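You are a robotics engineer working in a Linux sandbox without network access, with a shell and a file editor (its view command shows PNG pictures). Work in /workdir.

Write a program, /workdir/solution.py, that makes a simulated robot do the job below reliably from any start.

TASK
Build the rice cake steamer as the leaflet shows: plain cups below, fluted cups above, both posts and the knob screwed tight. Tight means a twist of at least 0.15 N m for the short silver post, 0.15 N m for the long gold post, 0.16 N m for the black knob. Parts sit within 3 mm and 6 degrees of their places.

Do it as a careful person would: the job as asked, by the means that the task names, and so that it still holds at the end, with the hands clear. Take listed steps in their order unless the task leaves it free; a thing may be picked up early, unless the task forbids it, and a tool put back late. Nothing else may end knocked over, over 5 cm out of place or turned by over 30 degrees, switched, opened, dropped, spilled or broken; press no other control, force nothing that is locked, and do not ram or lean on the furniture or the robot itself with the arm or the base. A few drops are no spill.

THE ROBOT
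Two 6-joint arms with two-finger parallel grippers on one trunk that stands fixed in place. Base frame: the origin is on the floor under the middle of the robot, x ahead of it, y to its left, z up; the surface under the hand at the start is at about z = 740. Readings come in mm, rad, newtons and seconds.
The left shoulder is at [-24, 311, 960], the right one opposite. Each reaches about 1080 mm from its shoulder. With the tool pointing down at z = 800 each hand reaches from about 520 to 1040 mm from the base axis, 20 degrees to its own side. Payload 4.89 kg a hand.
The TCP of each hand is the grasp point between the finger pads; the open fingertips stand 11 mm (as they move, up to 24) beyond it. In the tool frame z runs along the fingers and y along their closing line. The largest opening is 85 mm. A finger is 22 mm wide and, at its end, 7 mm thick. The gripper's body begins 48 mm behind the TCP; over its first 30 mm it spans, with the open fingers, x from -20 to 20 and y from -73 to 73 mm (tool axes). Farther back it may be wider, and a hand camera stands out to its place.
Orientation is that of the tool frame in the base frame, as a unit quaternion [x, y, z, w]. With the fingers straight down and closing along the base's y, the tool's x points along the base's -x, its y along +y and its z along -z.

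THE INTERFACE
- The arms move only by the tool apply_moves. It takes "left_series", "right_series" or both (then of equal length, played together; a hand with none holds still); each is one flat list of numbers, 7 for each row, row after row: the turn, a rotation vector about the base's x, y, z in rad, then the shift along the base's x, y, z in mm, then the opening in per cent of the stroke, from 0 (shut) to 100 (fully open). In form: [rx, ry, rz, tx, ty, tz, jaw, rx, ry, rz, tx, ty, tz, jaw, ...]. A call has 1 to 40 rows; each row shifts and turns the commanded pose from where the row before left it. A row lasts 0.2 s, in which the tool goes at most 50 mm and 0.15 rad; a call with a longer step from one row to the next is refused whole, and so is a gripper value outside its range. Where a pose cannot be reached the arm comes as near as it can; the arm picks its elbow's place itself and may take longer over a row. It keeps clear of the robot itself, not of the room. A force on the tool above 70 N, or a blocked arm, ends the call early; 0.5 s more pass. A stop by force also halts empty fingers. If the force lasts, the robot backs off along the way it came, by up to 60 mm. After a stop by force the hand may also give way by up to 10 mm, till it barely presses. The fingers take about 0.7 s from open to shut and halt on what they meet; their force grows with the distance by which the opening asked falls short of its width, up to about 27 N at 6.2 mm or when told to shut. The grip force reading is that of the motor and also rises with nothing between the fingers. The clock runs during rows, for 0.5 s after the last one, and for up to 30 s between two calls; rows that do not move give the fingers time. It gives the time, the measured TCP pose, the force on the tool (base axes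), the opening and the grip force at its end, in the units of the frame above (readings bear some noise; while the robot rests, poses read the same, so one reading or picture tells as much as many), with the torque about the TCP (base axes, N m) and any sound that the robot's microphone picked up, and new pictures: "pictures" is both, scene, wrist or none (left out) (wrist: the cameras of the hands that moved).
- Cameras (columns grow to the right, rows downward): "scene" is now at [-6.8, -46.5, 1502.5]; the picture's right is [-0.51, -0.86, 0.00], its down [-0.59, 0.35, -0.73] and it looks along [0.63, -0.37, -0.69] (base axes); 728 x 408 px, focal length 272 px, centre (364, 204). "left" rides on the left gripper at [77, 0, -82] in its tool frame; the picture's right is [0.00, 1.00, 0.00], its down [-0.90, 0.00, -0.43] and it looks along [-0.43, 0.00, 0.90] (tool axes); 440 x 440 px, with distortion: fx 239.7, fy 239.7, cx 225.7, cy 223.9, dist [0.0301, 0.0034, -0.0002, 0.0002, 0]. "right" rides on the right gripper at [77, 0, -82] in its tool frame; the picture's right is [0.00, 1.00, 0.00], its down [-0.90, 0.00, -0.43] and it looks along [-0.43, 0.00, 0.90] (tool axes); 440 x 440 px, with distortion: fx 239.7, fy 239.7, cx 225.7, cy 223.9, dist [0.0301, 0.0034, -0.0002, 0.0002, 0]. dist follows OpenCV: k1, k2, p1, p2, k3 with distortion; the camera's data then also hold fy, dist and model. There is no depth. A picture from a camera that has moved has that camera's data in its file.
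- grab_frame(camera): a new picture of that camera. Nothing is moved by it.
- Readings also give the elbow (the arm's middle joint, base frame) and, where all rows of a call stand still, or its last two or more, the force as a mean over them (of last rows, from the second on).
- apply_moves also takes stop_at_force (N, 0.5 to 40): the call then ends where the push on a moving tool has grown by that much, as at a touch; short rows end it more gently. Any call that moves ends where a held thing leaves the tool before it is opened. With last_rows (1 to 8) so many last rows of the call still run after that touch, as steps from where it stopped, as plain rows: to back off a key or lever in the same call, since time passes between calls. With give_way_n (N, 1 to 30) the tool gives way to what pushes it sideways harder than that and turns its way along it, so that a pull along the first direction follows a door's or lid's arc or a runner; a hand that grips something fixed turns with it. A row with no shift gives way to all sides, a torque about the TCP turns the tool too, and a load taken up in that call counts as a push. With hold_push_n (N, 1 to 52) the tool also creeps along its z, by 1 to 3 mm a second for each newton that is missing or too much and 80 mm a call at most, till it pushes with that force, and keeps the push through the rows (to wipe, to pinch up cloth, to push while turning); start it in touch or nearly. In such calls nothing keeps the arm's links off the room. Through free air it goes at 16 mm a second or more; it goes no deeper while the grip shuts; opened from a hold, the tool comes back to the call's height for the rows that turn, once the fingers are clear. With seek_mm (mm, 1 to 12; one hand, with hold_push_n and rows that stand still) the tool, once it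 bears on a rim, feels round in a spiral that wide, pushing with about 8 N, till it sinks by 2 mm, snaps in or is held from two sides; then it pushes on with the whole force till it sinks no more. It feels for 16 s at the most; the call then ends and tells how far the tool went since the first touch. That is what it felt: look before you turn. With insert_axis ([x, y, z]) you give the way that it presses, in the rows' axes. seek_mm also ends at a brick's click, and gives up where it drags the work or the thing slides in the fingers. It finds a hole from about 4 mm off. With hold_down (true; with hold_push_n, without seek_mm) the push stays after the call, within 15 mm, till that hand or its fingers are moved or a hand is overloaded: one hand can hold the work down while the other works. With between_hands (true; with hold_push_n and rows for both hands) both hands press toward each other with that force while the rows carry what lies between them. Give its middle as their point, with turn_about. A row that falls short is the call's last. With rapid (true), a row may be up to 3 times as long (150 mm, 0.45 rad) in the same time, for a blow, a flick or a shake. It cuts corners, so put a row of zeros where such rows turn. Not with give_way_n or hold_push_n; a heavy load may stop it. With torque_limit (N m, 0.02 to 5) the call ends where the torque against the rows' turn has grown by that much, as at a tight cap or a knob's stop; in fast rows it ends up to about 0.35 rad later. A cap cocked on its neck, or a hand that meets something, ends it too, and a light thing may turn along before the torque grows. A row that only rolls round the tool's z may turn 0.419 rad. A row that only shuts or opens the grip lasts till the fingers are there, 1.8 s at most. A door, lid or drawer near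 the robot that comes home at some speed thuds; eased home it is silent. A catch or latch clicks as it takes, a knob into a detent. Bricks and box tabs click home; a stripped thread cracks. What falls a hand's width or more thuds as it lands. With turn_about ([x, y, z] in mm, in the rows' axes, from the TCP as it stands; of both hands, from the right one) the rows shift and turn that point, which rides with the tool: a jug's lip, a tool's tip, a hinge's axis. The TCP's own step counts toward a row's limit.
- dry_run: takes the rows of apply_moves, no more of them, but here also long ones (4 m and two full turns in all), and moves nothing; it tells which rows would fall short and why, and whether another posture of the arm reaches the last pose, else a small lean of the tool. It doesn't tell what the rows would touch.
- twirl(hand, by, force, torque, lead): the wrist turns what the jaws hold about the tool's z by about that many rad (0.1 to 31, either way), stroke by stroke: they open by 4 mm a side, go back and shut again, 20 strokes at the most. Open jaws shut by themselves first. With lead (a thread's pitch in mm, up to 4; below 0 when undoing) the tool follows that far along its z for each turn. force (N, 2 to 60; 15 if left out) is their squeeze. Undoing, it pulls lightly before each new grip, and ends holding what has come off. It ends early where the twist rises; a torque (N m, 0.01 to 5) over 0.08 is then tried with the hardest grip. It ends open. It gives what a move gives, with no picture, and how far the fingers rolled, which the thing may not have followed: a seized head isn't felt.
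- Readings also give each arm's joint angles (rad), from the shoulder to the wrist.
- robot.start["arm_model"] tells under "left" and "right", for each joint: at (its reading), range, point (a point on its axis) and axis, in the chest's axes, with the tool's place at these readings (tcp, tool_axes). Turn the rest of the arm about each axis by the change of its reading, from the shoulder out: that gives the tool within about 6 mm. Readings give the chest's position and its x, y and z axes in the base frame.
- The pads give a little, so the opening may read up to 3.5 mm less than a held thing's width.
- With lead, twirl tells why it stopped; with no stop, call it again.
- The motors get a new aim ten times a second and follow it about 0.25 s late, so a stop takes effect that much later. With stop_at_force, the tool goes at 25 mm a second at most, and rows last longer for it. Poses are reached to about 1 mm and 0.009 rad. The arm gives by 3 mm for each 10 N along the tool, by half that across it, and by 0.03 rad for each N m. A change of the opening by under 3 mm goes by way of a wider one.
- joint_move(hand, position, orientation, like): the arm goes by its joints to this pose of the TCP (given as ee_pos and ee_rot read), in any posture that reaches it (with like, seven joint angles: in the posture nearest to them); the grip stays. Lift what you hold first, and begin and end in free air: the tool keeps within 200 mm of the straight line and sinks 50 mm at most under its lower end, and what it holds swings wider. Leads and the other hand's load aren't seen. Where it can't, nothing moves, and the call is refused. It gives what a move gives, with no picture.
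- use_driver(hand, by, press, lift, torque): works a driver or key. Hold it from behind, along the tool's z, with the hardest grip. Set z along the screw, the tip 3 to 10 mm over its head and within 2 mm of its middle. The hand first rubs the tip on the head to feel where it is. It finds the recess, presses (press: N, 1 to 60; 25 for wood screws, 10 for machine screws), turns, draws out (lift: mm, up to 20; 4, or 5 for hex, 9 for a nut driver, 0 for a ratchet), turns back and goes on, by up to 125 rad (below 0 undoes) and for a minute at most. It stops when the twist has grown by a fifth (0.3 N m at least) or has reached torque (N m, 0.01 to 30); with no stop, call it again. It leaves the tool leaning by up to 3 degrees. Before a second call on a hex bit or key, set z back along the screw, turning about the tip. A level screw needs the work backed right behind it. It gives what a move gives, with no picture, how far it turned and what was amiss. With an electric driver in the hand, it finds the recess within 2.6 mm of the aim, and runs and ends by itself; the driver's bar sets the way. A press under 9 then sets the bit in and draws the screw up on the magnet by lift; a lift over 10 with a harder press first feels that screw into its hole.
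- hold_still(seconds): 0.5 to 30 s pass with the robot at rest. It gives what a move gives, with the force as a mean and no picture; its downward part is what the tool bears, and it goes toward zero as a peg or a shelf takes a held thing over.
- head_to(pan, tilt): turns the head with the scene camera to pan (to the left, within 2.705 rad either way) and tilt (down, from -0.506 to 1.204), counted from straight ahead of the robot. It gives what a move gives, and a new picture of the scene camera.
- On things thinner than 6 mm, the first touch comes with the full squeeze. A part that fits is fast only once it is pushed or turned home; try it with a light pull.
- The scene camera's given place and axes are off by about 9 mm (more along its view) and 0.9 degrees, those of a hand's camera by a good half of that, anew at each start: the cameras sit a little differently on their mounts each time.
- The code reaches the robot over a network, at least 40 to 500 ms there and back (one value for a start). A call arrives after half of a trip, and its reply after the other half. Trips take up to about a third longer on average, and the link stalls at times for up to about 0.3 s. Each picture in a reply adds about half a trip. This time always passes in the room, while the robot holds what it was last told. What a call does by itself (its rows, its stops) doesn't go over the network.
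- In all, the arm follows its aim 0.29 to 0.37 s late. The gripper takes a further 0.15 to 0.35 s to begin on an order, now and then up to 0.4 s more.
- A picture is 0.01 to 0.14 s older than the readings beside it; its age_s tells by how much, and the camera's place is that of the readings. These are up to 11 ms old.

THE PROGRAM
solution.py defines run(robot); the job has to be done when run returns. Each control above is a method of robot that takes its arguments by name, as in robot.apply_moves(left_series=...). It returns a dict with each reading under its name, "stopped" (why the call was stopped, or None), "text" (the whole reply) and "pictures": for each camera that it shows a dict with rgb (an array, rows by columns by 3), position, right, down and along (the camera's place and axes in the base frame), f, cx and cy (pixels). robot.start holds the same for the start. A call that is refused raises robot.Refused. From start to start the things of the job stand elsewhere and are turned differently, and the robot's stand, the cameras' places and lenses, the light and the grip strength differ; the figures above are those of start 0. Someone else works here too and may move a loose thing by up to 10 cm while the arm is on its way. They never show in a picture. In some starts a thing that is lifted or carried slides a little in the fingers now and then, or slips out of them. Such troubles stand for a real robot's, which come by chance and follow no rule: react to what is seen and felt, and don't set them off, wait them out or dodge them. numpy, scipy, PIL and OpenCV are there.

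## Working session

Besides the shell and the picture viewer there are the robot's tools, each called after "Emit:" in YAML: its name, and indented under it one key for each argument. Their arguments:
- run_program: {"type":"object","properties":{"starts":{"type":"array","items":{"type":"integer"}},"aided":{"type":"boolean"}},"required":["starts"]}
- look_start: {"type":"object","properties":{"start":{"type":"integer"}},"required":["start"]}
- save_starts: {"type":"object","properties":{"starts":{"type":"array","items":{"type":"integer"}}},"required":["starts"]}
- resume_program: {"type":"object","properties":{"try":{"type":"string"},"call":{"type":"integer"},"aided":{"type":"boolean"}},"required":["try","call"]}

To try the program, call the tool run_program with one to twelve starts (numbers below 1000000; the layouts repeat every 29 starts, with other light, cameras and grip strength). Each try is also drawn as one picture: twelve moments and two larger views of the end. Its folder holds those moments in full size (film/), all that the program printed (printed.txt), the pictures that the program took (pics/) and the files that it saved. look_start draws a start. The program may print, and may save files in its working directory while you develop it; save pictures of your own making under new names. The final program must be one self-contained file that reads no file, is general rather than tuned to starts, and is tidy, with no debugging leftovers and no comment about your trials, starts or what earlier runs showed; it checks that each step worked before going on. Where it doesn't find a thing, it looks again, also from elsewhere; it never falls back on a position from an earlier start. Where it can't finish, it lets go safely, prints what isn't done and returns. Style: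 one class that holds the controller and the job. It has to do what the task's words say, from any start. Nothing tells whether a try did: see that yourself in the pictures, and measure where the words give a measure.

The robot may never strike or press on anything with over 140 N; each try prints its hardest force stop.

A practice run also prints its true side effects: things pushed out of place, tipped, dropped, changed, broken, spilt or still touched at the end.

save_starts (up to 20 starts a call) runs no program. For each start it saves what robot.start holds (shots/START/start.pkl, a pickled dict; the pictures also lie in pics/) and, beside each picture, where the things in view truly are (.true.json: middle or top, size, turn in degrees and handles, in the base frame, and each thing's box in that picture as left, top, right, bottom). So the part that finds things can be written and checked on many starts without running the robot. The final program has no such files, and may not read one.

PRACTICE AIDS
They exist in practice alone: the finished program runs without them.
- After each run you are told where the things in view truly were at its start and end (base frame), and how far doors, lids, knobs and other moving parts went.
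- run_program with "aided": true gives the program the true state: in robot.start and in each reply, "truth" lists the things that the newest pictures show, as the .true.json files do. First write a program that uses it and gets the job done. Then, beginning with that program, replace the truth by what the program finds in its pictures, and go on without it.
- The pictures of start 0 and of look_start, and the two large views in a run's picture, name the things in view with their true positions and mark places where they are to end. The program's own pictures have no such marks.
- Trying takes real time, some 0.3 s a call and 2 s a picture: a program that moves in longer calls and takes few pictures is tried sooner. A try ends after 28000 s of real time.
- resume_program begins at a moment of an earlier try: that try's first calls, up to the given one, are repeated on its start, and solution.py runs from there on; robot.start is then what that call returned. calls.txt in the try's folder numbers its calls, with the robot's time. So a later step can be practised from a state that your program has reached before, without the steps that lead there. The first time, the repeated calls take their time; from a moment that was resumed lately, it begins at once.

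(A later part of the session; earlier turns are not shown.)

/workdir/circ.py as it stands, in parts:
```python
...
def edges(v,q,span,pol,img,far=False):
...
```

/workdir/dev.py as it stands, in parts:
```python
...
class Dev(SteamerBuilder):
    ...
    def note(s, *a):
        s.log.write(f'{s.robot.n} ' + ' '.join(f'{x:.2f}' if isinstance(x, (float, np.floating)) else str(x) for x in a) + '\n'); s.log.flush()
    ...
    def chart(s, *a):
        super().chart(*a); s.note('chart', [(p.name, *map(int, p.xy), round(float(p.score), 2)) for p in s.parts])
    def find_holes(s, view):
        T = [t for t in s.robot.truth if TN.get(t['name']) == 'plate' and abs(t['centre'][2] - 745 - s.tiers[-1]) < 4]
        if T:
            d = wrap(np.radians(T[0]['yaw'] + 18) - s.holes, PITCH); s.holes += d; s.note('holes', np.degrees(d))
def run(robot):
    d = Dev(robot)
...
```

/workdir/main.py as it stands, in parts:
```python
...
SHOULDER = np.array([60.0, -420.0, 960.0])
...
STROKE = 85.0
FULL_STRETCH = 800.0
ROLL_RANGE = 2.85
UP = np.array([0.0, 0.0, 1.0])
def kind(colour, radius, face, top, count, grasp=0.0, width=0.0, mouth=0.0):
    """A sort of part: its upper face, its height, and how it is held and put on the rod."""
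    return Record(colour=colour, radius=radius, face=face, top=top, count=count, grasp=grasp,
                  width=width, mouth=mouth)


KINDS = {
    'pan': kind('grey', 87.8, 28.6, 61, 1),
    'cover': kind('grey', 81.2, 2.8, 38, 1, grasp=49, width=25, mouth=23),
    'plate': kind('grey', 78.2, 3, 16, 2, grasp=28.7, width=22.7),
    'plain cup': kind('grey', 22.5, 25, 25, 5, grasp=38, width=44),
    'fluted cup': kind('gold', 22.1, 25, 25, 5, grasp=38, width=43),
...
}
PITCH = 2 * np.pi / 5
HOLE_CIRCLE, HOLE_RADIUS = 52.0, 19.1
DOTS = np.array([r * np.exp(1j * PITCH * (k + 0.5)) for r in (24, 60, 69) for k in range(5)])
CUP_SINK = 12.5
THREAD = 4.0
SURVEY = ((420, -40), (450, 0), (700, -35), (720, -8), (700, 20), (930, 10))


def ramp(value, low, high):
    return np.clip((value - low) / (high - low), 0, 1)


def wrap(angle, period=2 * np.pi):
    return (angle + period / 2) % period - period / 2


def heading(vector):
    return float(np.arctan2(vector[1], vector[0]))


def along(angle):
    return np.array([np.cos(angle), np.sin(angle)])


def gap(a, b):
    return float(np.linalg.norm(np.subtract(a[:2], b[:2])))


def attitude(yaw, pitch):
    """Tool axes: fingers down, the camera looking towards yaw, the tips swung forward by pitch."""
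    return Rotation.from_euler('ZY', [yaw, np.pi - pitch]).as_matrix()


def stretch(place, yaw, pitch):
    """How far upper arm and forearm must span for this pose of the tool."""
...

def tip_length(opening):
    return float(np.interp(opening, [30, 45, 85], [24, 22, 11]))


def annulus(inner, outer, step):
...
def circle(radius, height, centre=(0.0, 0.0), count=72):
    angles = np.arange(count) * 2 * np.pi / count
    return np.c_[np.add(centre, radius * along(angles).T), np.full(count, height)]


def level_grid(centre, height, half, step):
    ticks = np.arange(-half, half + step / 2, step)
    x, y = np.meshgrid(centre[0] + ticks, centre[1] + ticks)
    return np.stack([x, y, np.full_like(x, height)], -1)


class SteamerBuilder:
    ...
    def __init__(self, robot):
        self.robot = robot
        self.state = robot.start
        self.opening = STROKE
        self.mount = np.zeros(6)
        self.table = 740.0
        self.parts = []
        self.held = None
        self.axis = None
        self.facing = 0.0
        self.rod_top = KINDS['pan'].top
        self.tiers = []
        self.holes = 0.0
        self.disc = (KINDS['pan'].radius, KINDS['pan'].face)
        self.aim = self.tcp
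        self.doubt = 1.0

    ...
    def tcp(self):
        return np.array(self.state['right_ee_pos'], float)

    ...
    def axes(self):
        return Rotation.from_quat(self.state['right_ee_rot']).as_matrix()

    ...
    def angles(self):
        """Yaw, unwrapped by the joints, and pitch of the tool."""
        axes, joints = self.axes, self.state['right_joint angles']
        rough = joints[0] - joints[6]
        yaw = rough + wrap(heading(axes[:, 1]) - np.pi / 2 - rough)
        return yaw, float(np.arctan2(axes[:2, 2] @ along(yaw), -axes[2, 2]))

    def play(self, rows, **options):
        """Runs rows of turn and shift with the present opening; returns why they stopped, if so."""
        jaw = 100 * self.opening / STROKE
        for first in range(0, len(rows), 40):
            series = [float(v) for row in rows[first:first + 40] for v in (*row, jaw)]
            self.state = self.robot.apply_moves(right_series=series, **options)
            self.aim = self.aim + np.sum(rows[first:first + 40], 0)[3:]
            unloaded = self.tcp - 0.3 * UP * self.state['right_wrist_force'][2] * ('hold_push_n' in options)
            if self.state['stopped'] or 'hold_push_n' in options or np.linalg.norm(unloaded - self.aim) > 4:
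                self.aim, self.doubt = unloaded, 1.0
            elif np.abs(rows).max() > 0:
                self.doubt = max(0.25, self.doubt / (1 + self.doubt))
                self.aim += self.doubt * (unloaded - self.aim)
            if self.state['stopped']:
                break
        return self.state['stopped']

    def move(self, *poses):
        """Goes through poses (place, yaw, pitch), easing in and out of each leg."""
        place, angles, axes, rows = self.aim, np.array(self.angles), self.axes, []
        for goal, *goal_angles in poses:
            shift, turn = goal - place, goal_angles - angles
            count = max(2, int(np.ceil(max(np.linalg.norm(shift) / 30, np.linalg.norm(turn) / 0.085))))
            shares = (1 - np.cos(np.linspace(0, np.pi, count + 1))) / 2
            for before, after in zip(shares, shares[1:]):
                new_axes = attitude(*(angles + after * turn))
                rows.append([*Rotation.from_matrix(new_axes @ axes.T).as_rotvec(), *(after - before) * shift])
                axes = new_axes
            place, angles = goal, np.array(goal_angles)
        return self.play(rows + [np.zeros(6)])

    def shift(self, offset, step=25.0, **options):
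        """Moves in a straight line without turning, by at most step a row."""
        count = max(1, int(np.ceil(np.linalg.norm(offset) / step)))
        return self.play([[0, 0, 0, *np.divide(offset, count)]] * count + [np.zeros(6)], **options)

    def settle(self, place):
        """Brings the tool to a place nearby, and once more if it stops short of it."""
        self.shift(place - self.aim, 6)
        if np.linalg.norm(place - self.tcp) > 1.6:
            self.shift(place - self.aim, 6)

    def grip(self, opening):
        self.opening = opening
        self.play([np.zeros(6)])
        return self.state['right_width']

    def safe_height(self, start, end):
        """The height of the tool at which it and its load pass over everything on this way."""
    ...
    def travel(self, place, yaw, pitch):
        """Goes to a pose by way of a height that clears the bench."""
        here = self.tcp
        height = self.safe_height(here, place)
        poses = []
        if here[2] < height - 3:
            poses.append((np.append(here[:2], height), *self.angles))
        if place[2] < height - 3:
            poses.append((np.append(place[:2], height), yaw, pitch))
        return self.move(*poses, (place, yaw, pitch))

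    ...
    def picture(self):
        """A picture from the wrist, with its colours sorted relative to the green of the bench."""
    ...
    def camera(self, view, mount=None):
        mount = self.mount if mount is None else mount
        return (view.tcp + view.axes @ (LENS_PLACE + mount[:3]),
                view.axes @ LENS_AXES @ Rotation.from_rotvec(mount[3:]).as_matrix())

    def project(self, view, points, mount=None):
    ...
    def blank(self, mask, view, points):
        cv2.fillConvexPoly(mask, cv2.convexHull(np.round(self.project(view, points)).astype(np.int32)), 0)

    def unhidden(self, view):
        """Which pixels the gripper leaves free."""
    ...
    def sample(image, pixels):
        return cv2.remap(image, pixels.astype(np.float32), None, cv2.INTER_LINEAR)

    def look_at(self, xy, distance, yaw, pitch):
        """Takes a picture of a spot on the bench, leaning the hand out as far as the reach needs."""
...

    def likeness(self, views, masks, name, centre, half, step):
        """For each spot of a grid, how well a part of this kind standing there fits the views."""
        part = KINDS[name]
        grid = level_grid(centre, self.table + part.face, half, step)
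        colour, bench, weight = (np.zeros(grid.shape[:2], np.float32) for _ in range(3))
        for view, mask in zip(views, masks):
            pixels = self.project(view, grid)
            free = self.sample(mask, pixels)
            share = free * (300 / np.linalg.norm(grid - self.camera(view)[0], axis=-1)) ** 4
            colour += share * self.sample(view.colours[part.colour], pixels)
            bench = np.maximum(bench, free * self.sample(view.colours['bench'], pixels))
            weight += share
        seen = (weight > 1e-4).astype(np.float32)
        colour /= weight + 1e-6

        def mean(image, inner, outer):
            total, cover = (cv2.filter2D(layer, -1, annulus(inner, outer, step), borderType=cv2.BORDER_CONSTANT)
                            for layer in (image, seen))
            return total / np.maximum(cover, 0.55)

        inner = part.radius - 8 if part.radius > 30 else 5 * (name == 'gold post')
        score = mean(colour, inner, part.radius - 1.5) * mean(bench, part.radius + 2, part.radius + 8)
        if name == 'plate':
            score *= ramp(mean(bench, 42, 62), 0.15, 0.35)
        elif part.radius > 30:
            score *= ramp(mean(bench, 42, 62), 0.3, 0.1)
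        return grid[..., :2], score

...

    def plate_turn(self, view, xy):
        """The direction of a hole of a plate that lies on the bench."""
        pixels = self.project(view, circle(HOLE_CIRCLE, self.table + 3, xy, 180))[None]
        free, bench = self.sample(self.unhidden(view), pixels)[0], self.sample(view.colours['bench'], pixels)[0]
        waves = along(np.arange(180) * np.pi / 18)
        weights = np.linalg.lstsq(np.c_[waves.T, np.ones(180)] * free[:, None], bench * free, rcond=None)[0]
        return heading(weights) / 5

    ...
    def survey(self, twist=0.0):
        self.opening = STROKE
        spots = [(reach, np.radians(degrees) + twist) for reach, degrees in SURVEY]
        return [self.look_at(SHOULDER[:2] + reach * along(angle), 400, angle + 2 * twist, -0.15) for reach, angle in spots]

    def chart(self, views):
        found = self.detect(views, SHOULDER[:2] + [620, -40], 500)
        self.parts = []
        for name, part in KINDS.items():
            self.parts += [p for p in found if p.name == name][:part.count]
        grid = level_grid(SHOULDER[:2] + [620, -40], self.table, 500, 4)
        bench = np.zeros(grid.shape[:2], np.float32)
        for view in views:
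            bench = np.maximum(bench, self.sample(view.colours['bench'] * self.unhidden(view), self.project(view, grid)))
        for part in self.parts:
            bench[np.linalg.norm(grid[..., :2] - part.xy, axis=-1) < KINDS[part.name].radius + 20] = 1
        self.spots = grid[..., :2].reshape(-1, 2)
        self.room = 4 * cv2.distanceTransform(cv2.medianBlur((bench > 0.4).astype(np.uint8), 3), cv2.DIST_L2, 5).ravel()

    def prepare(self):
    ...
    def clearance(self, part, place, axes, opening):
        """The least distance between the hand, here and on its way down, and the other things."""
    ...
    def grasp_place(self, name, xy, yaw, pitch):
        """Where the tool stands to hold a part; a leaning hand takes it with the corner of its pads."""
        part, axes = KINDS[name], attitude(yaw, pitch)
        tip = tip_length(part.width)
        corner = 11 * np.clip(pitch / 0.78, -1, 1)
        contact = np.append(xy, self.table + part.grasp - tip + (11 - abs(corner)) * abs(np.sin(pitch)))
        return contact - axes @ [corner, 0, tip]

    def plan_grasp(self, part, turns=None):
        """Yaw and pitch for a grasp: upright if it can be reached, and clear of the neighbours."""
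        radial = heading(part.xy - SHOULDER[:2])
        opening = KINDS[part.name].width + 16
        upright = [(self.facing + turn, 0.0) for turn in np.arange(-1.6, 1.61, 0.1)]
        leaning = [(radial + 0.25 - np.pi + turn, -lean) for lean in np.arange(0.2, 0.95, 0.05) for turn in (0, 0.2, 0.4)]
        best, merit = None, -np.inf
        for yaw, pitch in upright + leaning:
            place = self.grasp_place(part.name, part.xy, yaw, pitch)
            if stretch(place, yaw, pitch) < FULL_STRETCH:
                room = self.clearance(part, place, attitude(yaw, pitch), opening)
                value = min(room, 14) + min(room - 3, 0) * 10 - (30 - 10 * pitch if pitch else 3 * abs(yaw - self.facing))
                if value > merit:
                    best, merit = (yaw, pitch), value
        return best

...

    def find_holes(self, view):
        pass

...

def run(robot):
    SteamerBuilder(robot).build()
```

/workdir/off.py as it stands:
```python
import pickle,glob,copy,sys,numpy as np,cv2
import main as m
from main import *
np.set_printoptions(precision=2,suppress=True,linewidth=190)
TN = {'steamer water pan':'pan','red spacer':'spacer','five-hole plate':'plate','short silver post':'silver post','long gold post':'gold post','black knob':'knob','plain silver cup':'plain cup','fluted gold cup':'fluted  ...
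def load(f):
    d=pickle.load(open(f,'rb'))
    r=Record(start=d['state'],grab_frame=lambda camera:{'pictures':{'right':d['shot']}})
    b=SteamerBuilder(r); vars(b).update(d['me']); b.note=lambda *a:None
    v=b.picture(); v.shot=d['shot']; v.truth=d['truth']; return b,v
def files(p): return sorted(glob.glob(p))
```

```bash
cd /workdir && python3 - <<'E'
s=open('main.py').read()
def cut(a,b,new):
    global s
    i=s.index(a); j=s.index(b,i) if b else len(s); s=s[:i]+new+s[j:]
s=s.replace("THREAD = 4.0\n","THREAD = 4.0\nFREE_RUN = 2 * np.pi * THREAD - 0.4\nTWIST = 0.23\nSTILL = np.zeros(6)\n")
s=s.replace("[np.zeros(6)]","[STILL]")
s=s.replace("grasp=49, width=25,","grasp=49, width=24.5,").replace("width=22.7","width=23").replace("'pan': kind('grey', 87.8,","'pan': kind('grey', 88,")
s=s.replace("def tip_length(opening):",'''def within_reach(place, yaw, pitch):
    """The place itself, or the nearest one towards the shoulder that the arm can reach."""
    inward = np.append(along(heading(SHOULDER - place)), 0)
    return place + inward * max(0.0, 1.05 * (stretch(place, yaw, pitch) - FULL_STRETCH))


def tip_length(opening):''')
s=s.replace('''            if self.state['stopped']:
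                break
        return self.state['stopped']
''','''            if self.held and self.opening == 0 and self.state['right_width'] < KINDS[self.held.name].width - 8:
                lost, self.held = self.held, None
                raise RuntimeError(f'the {lost.name} slipped out of the fingers')
            if self.state['stopped']:
                break
        return self.state['stopped']
''')
s=s.replace("        return self.play(rows + [STILL])\n","""        if self.play(rows + [STILL]):
            raise RuntimeError(f'a move was stopped: {self.state["stopped"]}')
""")
s=s.replace("poses.append((np.append(here[:2], height), *self.angles))","poses.append((within_reach(np.append(here[:2], height), *self.angles), *self.angles))")
s=s.replace("poses.append((np.append(place[:2], height), yaw, pitch))\n        return self.move(*poses, (place, yaw, pitch))","poses.append((within_reach(np.append(place[:2], height), yaw, pitch), yaw, pitch))\n        self.move(*poses, (within_reach(place, yaw, pitch), yaw, pitch))")
cut("    def likeness(","    def plate_turn(",'''    def likeness(self, views, masks, shape, centre, half, step):
        """For each spot of a grid, how well a part of this shape standing there fits the views."""
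        grid = level_grid(centre, self.table + shape.face, half, step)
        colour, clear, weight = (np.zeros(grid.shape[:2], np.float32) for _ in range(3))
        for view, mask in zip(views, masks):
            pixels = self.project(view, grid)
            free = self.sample(mask, pixels)
            share = free * (300 / np.linalg.norm(grid - self.camera(view)[0], axis=-1)) ** 4
            alike, bench = (self.sample(view.colours[name], pixels) for name in (shape.colour, 'bench'))
            colour += share * alike
            clear = np.maximum(clear, free * np.maximum(bench, 0.4 * (1 - alike)))
            weight += share
        seen = (weight > 1e-4).astype(np.float32)
        colour /= weight + 1e-6

        def mean(image, inner, outer):
            total, cover = (cv2.filter2D(layer, -1, annulus(inner, outer, step), borderType=cv2.BORDER_CONSTANT)
                            for layer in (image, seen))
            return total / np.maximum(cover, 0.55 if outer < 40 else 0.4)

        inner = shape.radius - 8 if shape.radius > 30 else 5 * (shape is KINDS['gold post'])
        score = mean(colour, inner, shape.radius - 1.5) * mean(clear, shape.radius + 2, shape.radius + 8)
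        if shape is KINDS['plate']:
            score *= ramp(mean(clear, 42, 62), 0.15, 0.35)
        elif shape is KINDS['cover'] or shape is KINDS['pan']:
            score *= ramp(mean(clear, 42, 62), 0.3, 0.1)
        return grid[..., :2], score

    def detect(self, views, centre, half, names, step=2.0):
        """The loose parts that stand in a square of the bench, best first."""
        masks = [self.unhidden(view) for view in views]
        if self.axis is not None:
            for view, mask in zip(views, masks):
                self.blank(mask, view, self.stack_outline())
        found = []
        for name in names:
            grid, score = self.likeness(views, masks, KINDS[name], centre, half, step)
            for i, j in np.argwhere((score == maximum_filter(score, 9)) & (score > 0.5)):
                found.append(Record(name=name, xy=grid[i, j], score=score[i, j]))
        kept = []
        for part in sorted(found, key=lambda p: -p.score - 0.3 * (KINDS[p.name].radius > 30)):
            if all(gap(part.xy, other.xy) > KINDS[part.name].radius + KINDS[other.name].radius - 6 for other in kept):
                kept.append(part)
        return kept

    def stack_outline(self):
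        rings = [circle(89, 28.6), circle(self.disc.radius + 1, self.disc.face + 14), circle(8, self.rod_top + 3)]
        return np.vstack(rings) + np.append(self.axis, self.table)

    def fit_rings(self, view, mask, rings, origin, axes=np.eye(3), **ranges):
        """Fits rings (radius, height, centre, +1 if lighter inside) about an origin to the picture's edges.

        The keywords x, y, z, tilt_x, tilt_y and grow (of the radii) name what is free, and how far.
        Gives the pose found, and as support the share of the visible outline that lies on an edge.
        """
        local = np.vstack([circle(radius, height, centre) for radius, height, centre, _ in rings])
        radial = np.vstack([circle(1, 0) for _ in rings])
        signs = np.repeat([ring[3] for ring in rings], len(local) // len(rings))[:, None]
        limits = np.array(list(ranges.values()), float)

        def pose(values):
            free = dict(zip(ranges, values))
            x, y, z, tilt_x, tilt_y, grow = (free.get(key, 0.0) for key in ('x', 'y', 'z', 'tilt_x', 'tilt_y', 'grow'))
            turn = Rotation.from_rotvec([tilt_x, tilt_y, 0]).as_matrix()
            return Record(origin=origin + axes @ [x, y, z], axes=axes @ turn, grow=grow, support=0.0)

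        def outline(values, offset=0.0):
            now = pose(values)
            return self.project(view, now.origin + (local + now.grow * radial + offset) @ now.axes.T)

        def misfit(values):
            return np.sum((outline(values) - pixels) * normal, 1)

        values = np.zeros(len(ranges))
        for search in (True, False, False):
            pixels = outline(values)
            normal = (outline(values, 0.1 * np.cross(UP, radial)) - pixels)[:, ::-1] * [1, -1]
            normal *= np.sign(np.sum((outline(values, 0.1 * radial) - pixels) * normal, 1))[:, None]
            normal /= np.linalg.norm(normal, axis=1)[:, None] + 1e-12
            slopes = np.array([misfit(values + step) for step in np.diag(limits)])
            span = np.ceil(1 + np.abs(slopes).sum(0).max()) if search else 1.5
            line = pixels[:, None] + np.arange(-span - 0.5, span + 0.6, 0.25)[:, None] * normal[:, None]
            level = map_coordinates(view.rgb[..., 0], [line[..., 1], line[..., 0]], order=3, mode='nearest')
            free = self.sample(mask, line) > 0.99
            falls = (level[:, :-4] - level[:, 4:]) * (free[:, :-4] & free[:, 4:]) / (level.mean(1)[:, None] + 20)
            falls = np.where(signs == 0, np.abs(falls), falls * signs)
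            if search:
                ticks = [np.linspace(-1, 1, 2 * int(min(np.abs(slope).max() / 0.7, 20)) + 3) for slope in slopes]
                trials = np.stack(np.meshgrid(*ticks), -1).reshape(-1, len(values))
                columns = np.clip(np.round((trials @ slopes + span) * 4).astype(int), 0, falls.shape[1] - 1)
                values = limits * trials[np.tanh(falls / 0.12)[np.arange(len(local)), columns].sum(1).argmax()]
                continue
            peak = falls.argmax(1)
            good = free.all(1) & (falls.max(1) > 0.035) & (peak > 0) & (peak < falls.shape[1] - 1)
            if good.sum() < 8:
                return pose(values)
            result = least_squares(lambda v: (misfit(v) - (peak / 4 - span))[good], values,
                                   loss='cauchy', f_scale=0.5, x_scale=limits)
            values = result.x
        found = pose(values)
        found.support = np.sum(np.abs(result.fun) < 1.0) / max(free.all(1).sum(), 12)
        return found

    def rings_of(self, name):
        shape = KINDS[name]
        rings = [(shape.radius, shape.face, (0, 0), 1)]
        if name in ('spacer', 'plate', 'cover'):
            rings.append((3.5, shape.top, (0, 0), -1))
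        return rings

    def measure(self, view, name, xy):
        """The exact place of a part that stands near xy, or None if its outline is not there."""
        mask = self.unhidden(view)
        if name == 'knob':
            grid, score = self.likeness([view], [mask], KINDS[name], xy, 28, 0.5)
            score[np.linalg.norm(grid - xy, axis=-1) > 5] = 0
            return grid[score > score.max() - 0.02].mean(0) if score.max() > 0.72 else None
        found = self.fit_rings(view, mask, self.rings_of(name), np.append(xy, self.table), x=4, y=4, grow=0.5)
        self.note('support', name, found.support, found.grow)
        return found.origin[:2] if found.support > 0.45 and abs(found.grow) < 1.5 else None

''')
cut("    def chart(self","        grid = level_grid(SHOULDER",'''    def chart(self, views):
        """Lists the parts that the survey shows, and measures the room on the bench."""
        self.parts = self.detect(views, SHOULDER[:2] + [620, -40], 500, KINDS if self.axis is None else LOOSE)
''')
s=s.replace("PITCH = 2 * np.pi / 5\n","LOOSE = [name for name in KINDS if name != 'pan']\nPITCH = 2 * np.pi / 5\n")
s=s.replace("        for part in self.parts:\n            bench[np","        for part in [p for p in self.parts if p.score > 0.75]:\n            bench[np")
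s=s.replace("self.disc = (KINDS['pan'].radius, KINDS['pan'].face)","self.disc = kind('grey', KINDS['pan'].radius, KINDS['pan'].face, 0, 0)\n        self.grow = 0.0")
cut("    def plan_grasp(","def run(robot)",'''    def plan_grasp(self, part):
        """Yaw and pitch for a grasp: upright if it can be reached, and clear of the neighbours."""
        radial = heading(part.xy - SHOULDER[:2])
        opening = KINDS[part.name].width + 16
        upright = [(self.facing + turn, 0.0) for turn in np.arange(-1.6, 1.61, 0.1)]
        leaning = [(radial + 0.25 - np.pi + turn, -lean) for lean in np.arange(0.2, 0.95, 0.05) for turn in (0, 0.2, 0.4)]
        best, merit = None, -np.inf
        for yaw, pitch in upright + leaning:
            place = self.grasp_place(part.name, part.xy, yaw, pitch)
            if stretch(place + 20 * UP, yaw, pitch) < FULL_STRETCH:
                room = self.clearance(part, place, attitude(yaw, pitch), opening)
                value = min(room, 14) + min(room - 3, 0) * 10 - (30 - 10 * pitch if pitch else 3 * abs(yaw - self.facing))
                if value > merit:
                    best, merit = (yaw, pitch), value
        return best

    def take_note(self, view, xy, half):
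        """Adds to the map the parts that a picture shows round a spot; returns those that it shows."""
        shown = []
        for new in self.detect([view], xy, half, LOOSE):
            old = next((p for p in self.parts if p.name == new.name and gap(p.xy, new.xy) < 10), None)
            if old:
                shown.append(old)
                old.xy = new.xy if new.score > 0.6 else old.xy
            elif new.score > 0.75:
                self.parts.append(new)
        return shown

    def forget(self, part):
        self.parts = [p for p in self.parts if p is not part]

    def pick(self, part):
        """One attempt to take a part from where the map has it; tells whether it is in the hand."""
        shape = KINDS[part.name]
        plan = self.plan_grasp(part)
        if plan is None:
            return False
        yaw, pitch = plan
        back = attitude(yaw, pitch / 2)[:, 2] / attitude(yaw, pitch / 2)[2, 2]
        self.opening = STROKE if shape.radius > 30 else shape.width + 16
        self.travel(self.grasp_place(part.name, part.xy, yaw, pitch) + back * (118 - shape.grasp), yaw, pitch)
        view = self.picture()
        self.take_note(view, part.xy, 200)
        xy = self.measure(view, part.name, part.xy)
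        if xy is None:
            return False
        turn = self.plate_turn(view, xy) if part.name == 'plate' else 0.0
        place = self.grasp_place(part.name, xy, yaw, pitch)
        self.opening = shape.width + 16
        self.move((place + back * (shape.top - shape.grasp + 30), yaw, pitch))
        touched = self.shift(place - self.aim, 4, stop_at_force=5)
        again = None if touched else self.measure(self.picture(), part.name, xy)
        self.note('at', self.tcp - place, again - xy if again is not None else None)
        if touched or (again is None and part.name != 'knob') or abs(self.grip(0) - shape.width) > 3:
            self.grip(shape.width + 16)
            self.shift(back * 40, 10)
            return False
        foot = self.axes.T @ (np.append(xy, self.table) - self.tcp) * [1, 0, 1]
        self.held = Record(name=part.name, foot=foot, lean=self.angles[1], turn=turn - self.angles[0])
        self.picture()
        self.shift(back * 12, 6)
        return True

    def let_go(self, rise):
        self.grip(KINDS[self.held.name].width + 9)
        self.held = None
        self.shift(UP * rise, 15)

    def set_aside(self):
        """Stands the held part on a free spot where an upright hand can take it."""
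        name = self.held.name
        room = np.minimum(self.room, np.linalg.norm(self.spots - self.axis, axis=1) - KINDS['pan'].radius - 10)
        for other in self.parts:
            room = np.minimum(room, np.linalg.norm(self.spots - other.xy, axis=1) - KINDS[other.name].radius)
        reach = np.linalg.norm(self.spots - SHOULDER[:2], axis=1)
        merit = np.minimum(room - KINDS[name].radius, 45) - 0.02 * np.linalg.norm(self.spots - self.tcp[:2], axis=1)
        merit[(reach > 880) | (reach < 450)] = -np.inf
        bearing, pitch = self.angles[0] - heading(self.tcp - SHOULDER), self.held.lean
        options = []
        for index in np.argsort(-merit)[:600:10]:
            xy = self.spots[index]
            yaw = bearing + heading(xy - SHOULDER[:2])
            place = np.append(xy, self.table) - attitude(yaw, pitch) @ self.held.foot
            room = self.clearance(None, place, attitude(yaw, pitch), KINDS[name].width + 9)
            options.append((merit[index] + 3 * min(room, 10), xy, place, yaw))
        _, xy, place, yaw = max(options, key=lambda option: option[0])
        self.note('aside', name, xy, _)
        self.travel(place + UP * 15, yaw, pitch)
        self.shift(UP * (place[2] - 4 - self.tcp[2]), 1.5, stop_at_force=2.5)
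        self.let_go(KINDS[name].top + 10)
        self.parts.append(Record(name=name, xy=xy, score=1.0))

    def fetch(self, name):
        """Takes a part of this kind with an upright hand, looking for it anew if it has been moved."""
        twists = [0.0, 0.12, -0.12]
        for _ in range(12):
            known = [p for p in self.parts if p.name == name and p.score > 0.5]
            if not known and not twists:
                break
            if not known:
                self.chart(self.survey(twists.pop(0)))
                continue
            part = min(known, key=lambda p: gap(p.xy, SHOULDER) + 5000 * max(0, 0.8 - p.score))
            taken = self.pick(part)
            self.forget(part)
            if not taken and part.score > 0.75:
                self.take_note(self.look_at(part.xy, 340, heading(part.xy - SHOULDER[:2]), -0.1), part.xy, 200)
            elif taken and abs(self.held.lean) > 0.1:
                self.set_aside()
            elif taken:
                return
        raise RuntimeError(f'no {name} could be picked up')

    # ------------------------------------------------------------------ building

    def free_pixels(self, view):
        """Which pixels neither the gripper nor its load hides."""
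        mask = self.unhidden(view)
        if self.held:
            shape = KINDS[self.held.name]
            outline = np.vstack([circle(shape.radius + 3, z) for z in (0, shape.face)]) * [1, 1, -1] + self.held.foot
            self.blank(mask, view, view.tcp + outline @ view.axes.T)
        return mask

    def find_stack(self):
        """Looks down on the stack and measures where its rod is; a wide load allows only a check."""
        wide = self.held is not None and KINDS[self.held.name].radius > 30
        for higher in (0, 0, 90, 90):
            ahead, height, pitch = (0, self.rod_top + 110, 0.22) if wide else (45, self.disc.face + 170, 0.0)
            self.travel(np.append(self.axis + ahead * along(self.facing), self.table + height + higher), self.facing, pitch)
            view = self.picture()
            mask = self.free_pixels(view)
            grid, score = self.likeness([view], [mask], self.disc, self.axis, 220, 2.0)
            rough = grid[np.unravel_index(score.argmax(), score.shape)]
            ring = [(self.disc.radius + self.grow * wide, self.disc.face, (0, 0), 1)]
            found = self.fit_rings(view, mask, ring, np.append(self.axis, self.table), x=9, y=9, **({} if wide else {'grow': 0.7}))
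            self.note('pan', found.origin[:2], found.support, found.grow, rough, score.max())
            if found.support > 0.6:
                if not wide or gap(found.origin, self.axis) > 2:
                    self.axis, self.grow = found.origin[:2], found.grow or self.grow
                return view
            if score.max() > 0.35:
                self.axis = rough
        raise RuntimeError('the pan is not to be seen')

    def foot(self):
        return self.tcp + self.axes @ self.held.foot

    def hold_over(self, xy, height, yaw):
        goal = np.append(xy, self.table + height) - attitude(yaw, self.held.lean) @ self.held.foot
        self.move((np.append(goal[:2], self.tcp[2]), yaw, self.held.lean), (goal + 12 * UP, yaw, self.held.lean))
        self.picture()
        self.settle(np.append(xy, self.table + height) - self.axes @ self.held.foot)

    def above(self, height):
        return self.foot()[2] - self.table - height

    def lower(self, height, beyond):
        """Lowers the held part until it bears; returns how far it then is above the height."""
        self.shift(-UP * (self.above(height) + beyond), 2, stop_at_force=3)
        return self.above(height)

    def thread_on(self, seat, yaw):
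        """Passes the bore of the held part over the rod, down to its seat."""
        self.hold_over(self.axis, self.rod_top + 5 - KINDS[self.held.name].mouth, yaw)
        self.note('lowered', self.lower(seat, 4))
        for reach in (3, 5):
            if self.above(seat) > 3:
                before = self.above(seat)
                self.play([STILL] * 5, hold_push_n=6)
                if self.above(seat) > max(3, before - 3):
                    self.play([STILL] * 3, hold_push_n=7, seek_mm=reach)
                elif self.above(seat) > 3:
                    self.lower(seat, 4)
                self.note('push', self.above(seat))
        self.picture()
        if abs(self.above(seat)) > 3:
            raise RuntimeError(f'the {self.held.name} does not go down on the rod')

    def slide_on(self, name, seat):
        self.fetch(name)
        self.find_stack()
        yaw = self.facing
        if name == 'plate' and self.tiers:
            yaw += wrap(self.holes - self.held.turn - yaw, PITCH)
        self.thread_on(seat, yaw)
        if name == 'cover' or self.tiers:
            self.disc.radius, self.disc.face = KINDS[name].radius, seat + KINDS[name].face
        if name == 'plate':
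            self.holes = self.angles[0] + self.held.turn
            self.tiers.append(seat + 3)
        self.let_go(self.table + self.rod_top + 35 - self.tcp[2])
        self.find_stack()

    def roll(self, angle, step, rise=0.0, **options):
        count = max(1, int(np.ceil(abs(angle) / step)))
        return self.play([[0, 0, angle / count, 0, 0, rise / count]] * count, **options)

    def screw_on(self, name, seat):
        self.fetch(name)
        self.find_stack()
        self.thread_on(seat + THREAD, self.facing)
        shape = KINDS[name]
        facet = np.pi / 4 if name == 'knob' else np.pi / 6
        turned, twists, running = 0.0, [0.0], True
        while turned < FREE_RUN + 10 and len(twists) < 80 and twists[-1] < TWIST:
            wrist = self.state['right_joint angles'][6]
            if wrist > ROLL_RANGE - 0.2:
                self.grip(shape.width + 10)
                height = self.table + seat + shape.grasp + max(0, THREAD - turned / (2 * np.pi))
                self.roll(facet * int((wrist + ROLL_RANGE) / facet), 0.41, height - self.aim[2])
                self.grip(0)
                continue
            before = self.angles[0]
            if running:
                stopped = self.roll(-min(ROLL_RANGE - wrist, FREE_RUN - turned), 0.3, hold_push_n=5, torque_limit=0.14)
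                running = not stopped and turned + before - self.angles[0] < FREE_RUN - 0.15
            else:
                self.roll(-0.05 if twists[-1] > 0.07 else -0.12, 0.12, hold_push_n=9, hold_down=True)
                twists.append(self.state['right_wrist_torque'][2])
            turned += before - self.angles[0]
            if sum(t > 0.1 for t in twists) > 16:
                break
        self.note('screwed', turned, self.above(seat), np.round(np.array(twists) * 100).astype(int).tolist())
        self.rod_top = seat + shape.top
        self.let_go(self.table + self.rod_top + 35 - self.tcp[2])
        self.find_stack()

    def find_holes(self, view):
        """Measures how the top plate is turned, from the small holes between the large ones."""
        turns = self.holes + np.radians(np.arange(-36, 36, 0.5))
        dots = DOTS * np.exp(1j * turns)[:, None]
        spots = dots[..., None] + np.append(0, 4.2 * np.exp(1j * np.arange(8) * np.pi / 4))
        points = np.stack([spots.real + self.axis[0], spots.imag + self.axis[1], np.full(spots.shape, self.table + self.tiers[-1])], -1)
        pixels = self.project(view, points).reshape(len(turns), -1, 2)
        light = self.sample(np.log(cv2.GaussianBlur(view.rgb.mean(2), (0, 0), 0.8) + 10), pixels).reshape(spots.shape)
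        free = self.sample(self.free_pixels(view), pixels).reshape(spots.shape).min(-1)
        depth = np.sort(light[..., 1:], -1)[..., 1] - light[..., 0]
        score = (np.clip(depth, 0, 0.3) * free).sum(1)
        peak = score > 0.7 * score.max()
        self.note('dots', score.max(), np.median(score), peak.sum())
        self.holes = np.average(turns[peak], weights=score[peak] - 0.7 * score.max())

    def place_cup(self, name, hole):
        self.fetch(name)
        self.find_holes(self.find_stack())
        direction = self.holes + hole * PITCH
        yaw = self.facing + wrap(direction - self.facing, np.pi)
        self.hold_over(self.axis + HOLE_CIRCLE * along(direction), self.tiers[-1] + 4, yaw)
        rest = self.lower(self.tiers[-1] - CUP_SINK, 0)
        self.note('cup', rest)
        self.picture()
        if rest > 2.5:
            raise RuntimeError('the cup does not go into its hole')
        self.let_go(25)

    def persist(self, step, *arguments):
        for attempts_left in range(3, -1, -1):
            try:
                return step(*arguments)
            except RuntimeError as trouble:
                print(f'Setback: {trouble}.')
                self.note('SETBACK', trouble)
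                self.shift(UP * max(0, self.safe_height(self.tcp, self.tcp) - self.tcp[2]), 10)
                self.picture()
                if self.held:
                    self.set_aside()
                if not attempts_left or 'picked' in str(trouble):
                    raise

    def fill(self, name):
        for hole in range(5):
            self.persist(self.place_cup, name, hole)
        self.find_holes(self.find_stack())

    def build(self):
        self.prepare()
        self.persist(self.slide_on, 'spacer', 8)
        self.persist(self.slide_on, 'plate', 32)
        self.persist(self.screw_on, 'silver post', 48)
        self.fill('plain cup')
        self.persist(self.slide_on, 'plate', 82)
        self.persist(self.screw_on, 'gold post', 98)
        self.fill('fluted cup')
        self.persist(self.slide_on, 'cover', 120)
        self.persist(self.screw_on, 'knob', 158)


''')
open('main.py','w').write(s)
d=open('dev.py').read()
i=d.index("    def find_holes"); j=d.index("def run(")
d=d[:i]+'''    def find_holes(s, view):
        old = s.holes; super().find_holes(view)
        T = [t for t in s.robot.truth if TN.get(t['name']) == 'plate' and abs(t['centre'][2] - 745 - s.tiers[-1]) < 4]
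        s.note('holes', np.degrees(s.holes - old), np.degrees(wrap(np.radians(T[0]['yaw'] + 18) - s.holes, PITCH)) if T else '')
'''+d[j:]
d=d.replace("round(float(p.score), 2)) for p in s.parts])","round(float(p.score), 2)) for p in s.parts if p.score > .55])")
open('dev.py','w').write(d)
E
cat main.py dev.py > solution.py
python3 - <<'E'
from off import *
import time
# offline checks of the new fits on the recorded pictures
for run in ('015_start0','015_start3'):
  o=[]
  for f in files(f'runs/{run}/v*_find_stack.pkl'):
    b,v=load(f)
    if not b.tiers: continue
    b.note=lambda *a:o.append(np.round(a[1:],2).tolist())
    T = [t for t in v.truth if TN.get(t['name']) == 'plate' and abs(t['centre'][2] - 745 - b.tiers[-1]) < 4]
    b.holes+=.3; b.find_holes(v)
    if T: o[-1].append(round(float(np.degrees(wrap(np.radians(T[0]['yaw'] + 18) - b.holes, PITCH))),1))
  print(o); o=[]
  for f in files(f'runs/{run}/v*_pick.pkl'):
    b,v=load(f)
    if b.held: continue
    p=min(b.parts,key=lambda p:gap(p.xy,b.tcp)); b.note=lambda *a:o.append((a[1][:6],round(float(a[2]),2),round(float(a[3]),1)))
    t=time.time(); r=b.measure(v,p.name,p.xy+[1,-1]); o.append(None if r is None else np.round(r-p.xy,1).tolist())
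  print(o,time.time()-t)
E
```

```text
[[1.96, 0.13, 10.0, -0.1], [0.79, 0.14, 11.0, 1.4], [4.13, 0.08, 4.0, -0.4], [4.2, 0.08, 4.0, -0.6], [4.22, 0.07, 7.0, -0.6], [4.21, 0.05, 6.0, -0.3], [1.5, 0.0, 7.0, -0.5], [4.31, 0.01, 8.0, 0.0], [1.13, 0.06, 6.0, -2.4], [4.14, 0.06, 7.0, -0.5], [4.13, 0.05, 8.0, -0.4], [4.12, 0.05, 7.0, -0.6], [4.15, 0.05, 7.0, -0.6], [1.8, 0.0, 6.0, -0.9]]
[('spacer', 0.99, 0.0), [1.4, -1.2], ('spacer', 0.88, 0.1), [-0.4, 0.2], ('plate', 1.0, 0.1), [-0.5, -0.5], ('plate', 0.98, 0.1), [0.5, -0.5], ('silver', 0.94, -0.1), [1.6, -1.1], ('silver', 0.97, -0.1), [0.1, -0.4], ('plain ', 1.0, 0.1), [1.8, -2.5], ('plain ', 1.0, 0.0), [0.3, 0.2], ('plain ', 1.0, 0.1), [1.4, -1.0], ('plain ', 1.0, -0.0), [0.1, 0.2], ('plain ', 1.0, 0.1), [-0.6, -0.3], ('plain ', 1.0, -0.0), [0.1, -0.3], ('plain ', 1.0, 0.1), [-0.4, 0.5], ('plain ', 1.0, -0.0), [0.2, -0.4], ('plain ', 1.0, 0.1), [-0.6, -0.7], ('plain ', 1.0, -0.0), [-0.1, -0.2], ('plate', 0.99, 0.0), [2.3, -0.3], ('plate', 0.94, 0.1), [0.2, -0.3], ('gold p', 0.9, -0.1), [0.5, 0.1], ('gold p', 0.96, -0.1), [0.1, -0.8], ('fluted', 0.99, -0.1), [-0.2, -1.7], ('fluted', 0.82, -0.2), [0.3, -0.2], ('fluted', 1.0, -0.1), [0.9, -0.1], ('fluted', 0.9, -0.2), [-0.2, -0.1], ('fluted', 1.0, -0.1), [0.2, -0.2], ('fluted', 0.78, -0.1), [0.1, 0.1], ('fluted', 0.99, -0.1), [-1.2, -0.5], ('fluted', 0.81, -0.2), [0.5, -0.5], ('fluted', 0.96, -0.1), [-0.2, -0.9], ('fluted', 0.83, -0.2), [-0.1, 0.0], ('cover', 0.99, 0.1), [0.1, -1.7], ('cover', 0.93, 0.1), [0.3, -0.0], [0.3, -1.8], None] 0.029607772827148438
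[[4.5, 0.04, 8.0, 1.3], [1.72, 0.12, 9.0, 1.4], [4.2, 0.07, 4.0, 0.6], [3.88, 0.09, 3.0, 0.8], [4.2, 0.09, 7.0, 0.3]]
[('spacer', 0.94, -0.1), [0.2, 2.1], ('spacer', 0.9, 0.0), [0.0, -0.1], ('plate', 0.97, 0.1), [-2.0, 2.9], ('plate', 0.86, 0.1), [0.0, 0.1], ('silver', 0.92, 0.0), [-0.6, 1.8], ('silver', 0.92, -0.0), [0.7, 0.2], ('plain ', 1.0, 0.3), [0.0, 1.6], ('plain ', 0.99, 0.2), [0.9, 0.0], ('plain ', 1.0, 0.3), [-0.9, 3.1], ('plain ', 1.0, 0.2), [0.6, -0.0], ('plain ', 1.0, 0.4), [-0.7, 3.1], ('plain ', 1.0, 0.2), [0.8, 0.2], ('plain ', 1.0, 0.3), [-0.7, -0.2], ('plain ', 1.0, 0.2), [1.1, 0.0], ('plain ', 0.11, -0.2), None] 0.09989261627197266
```

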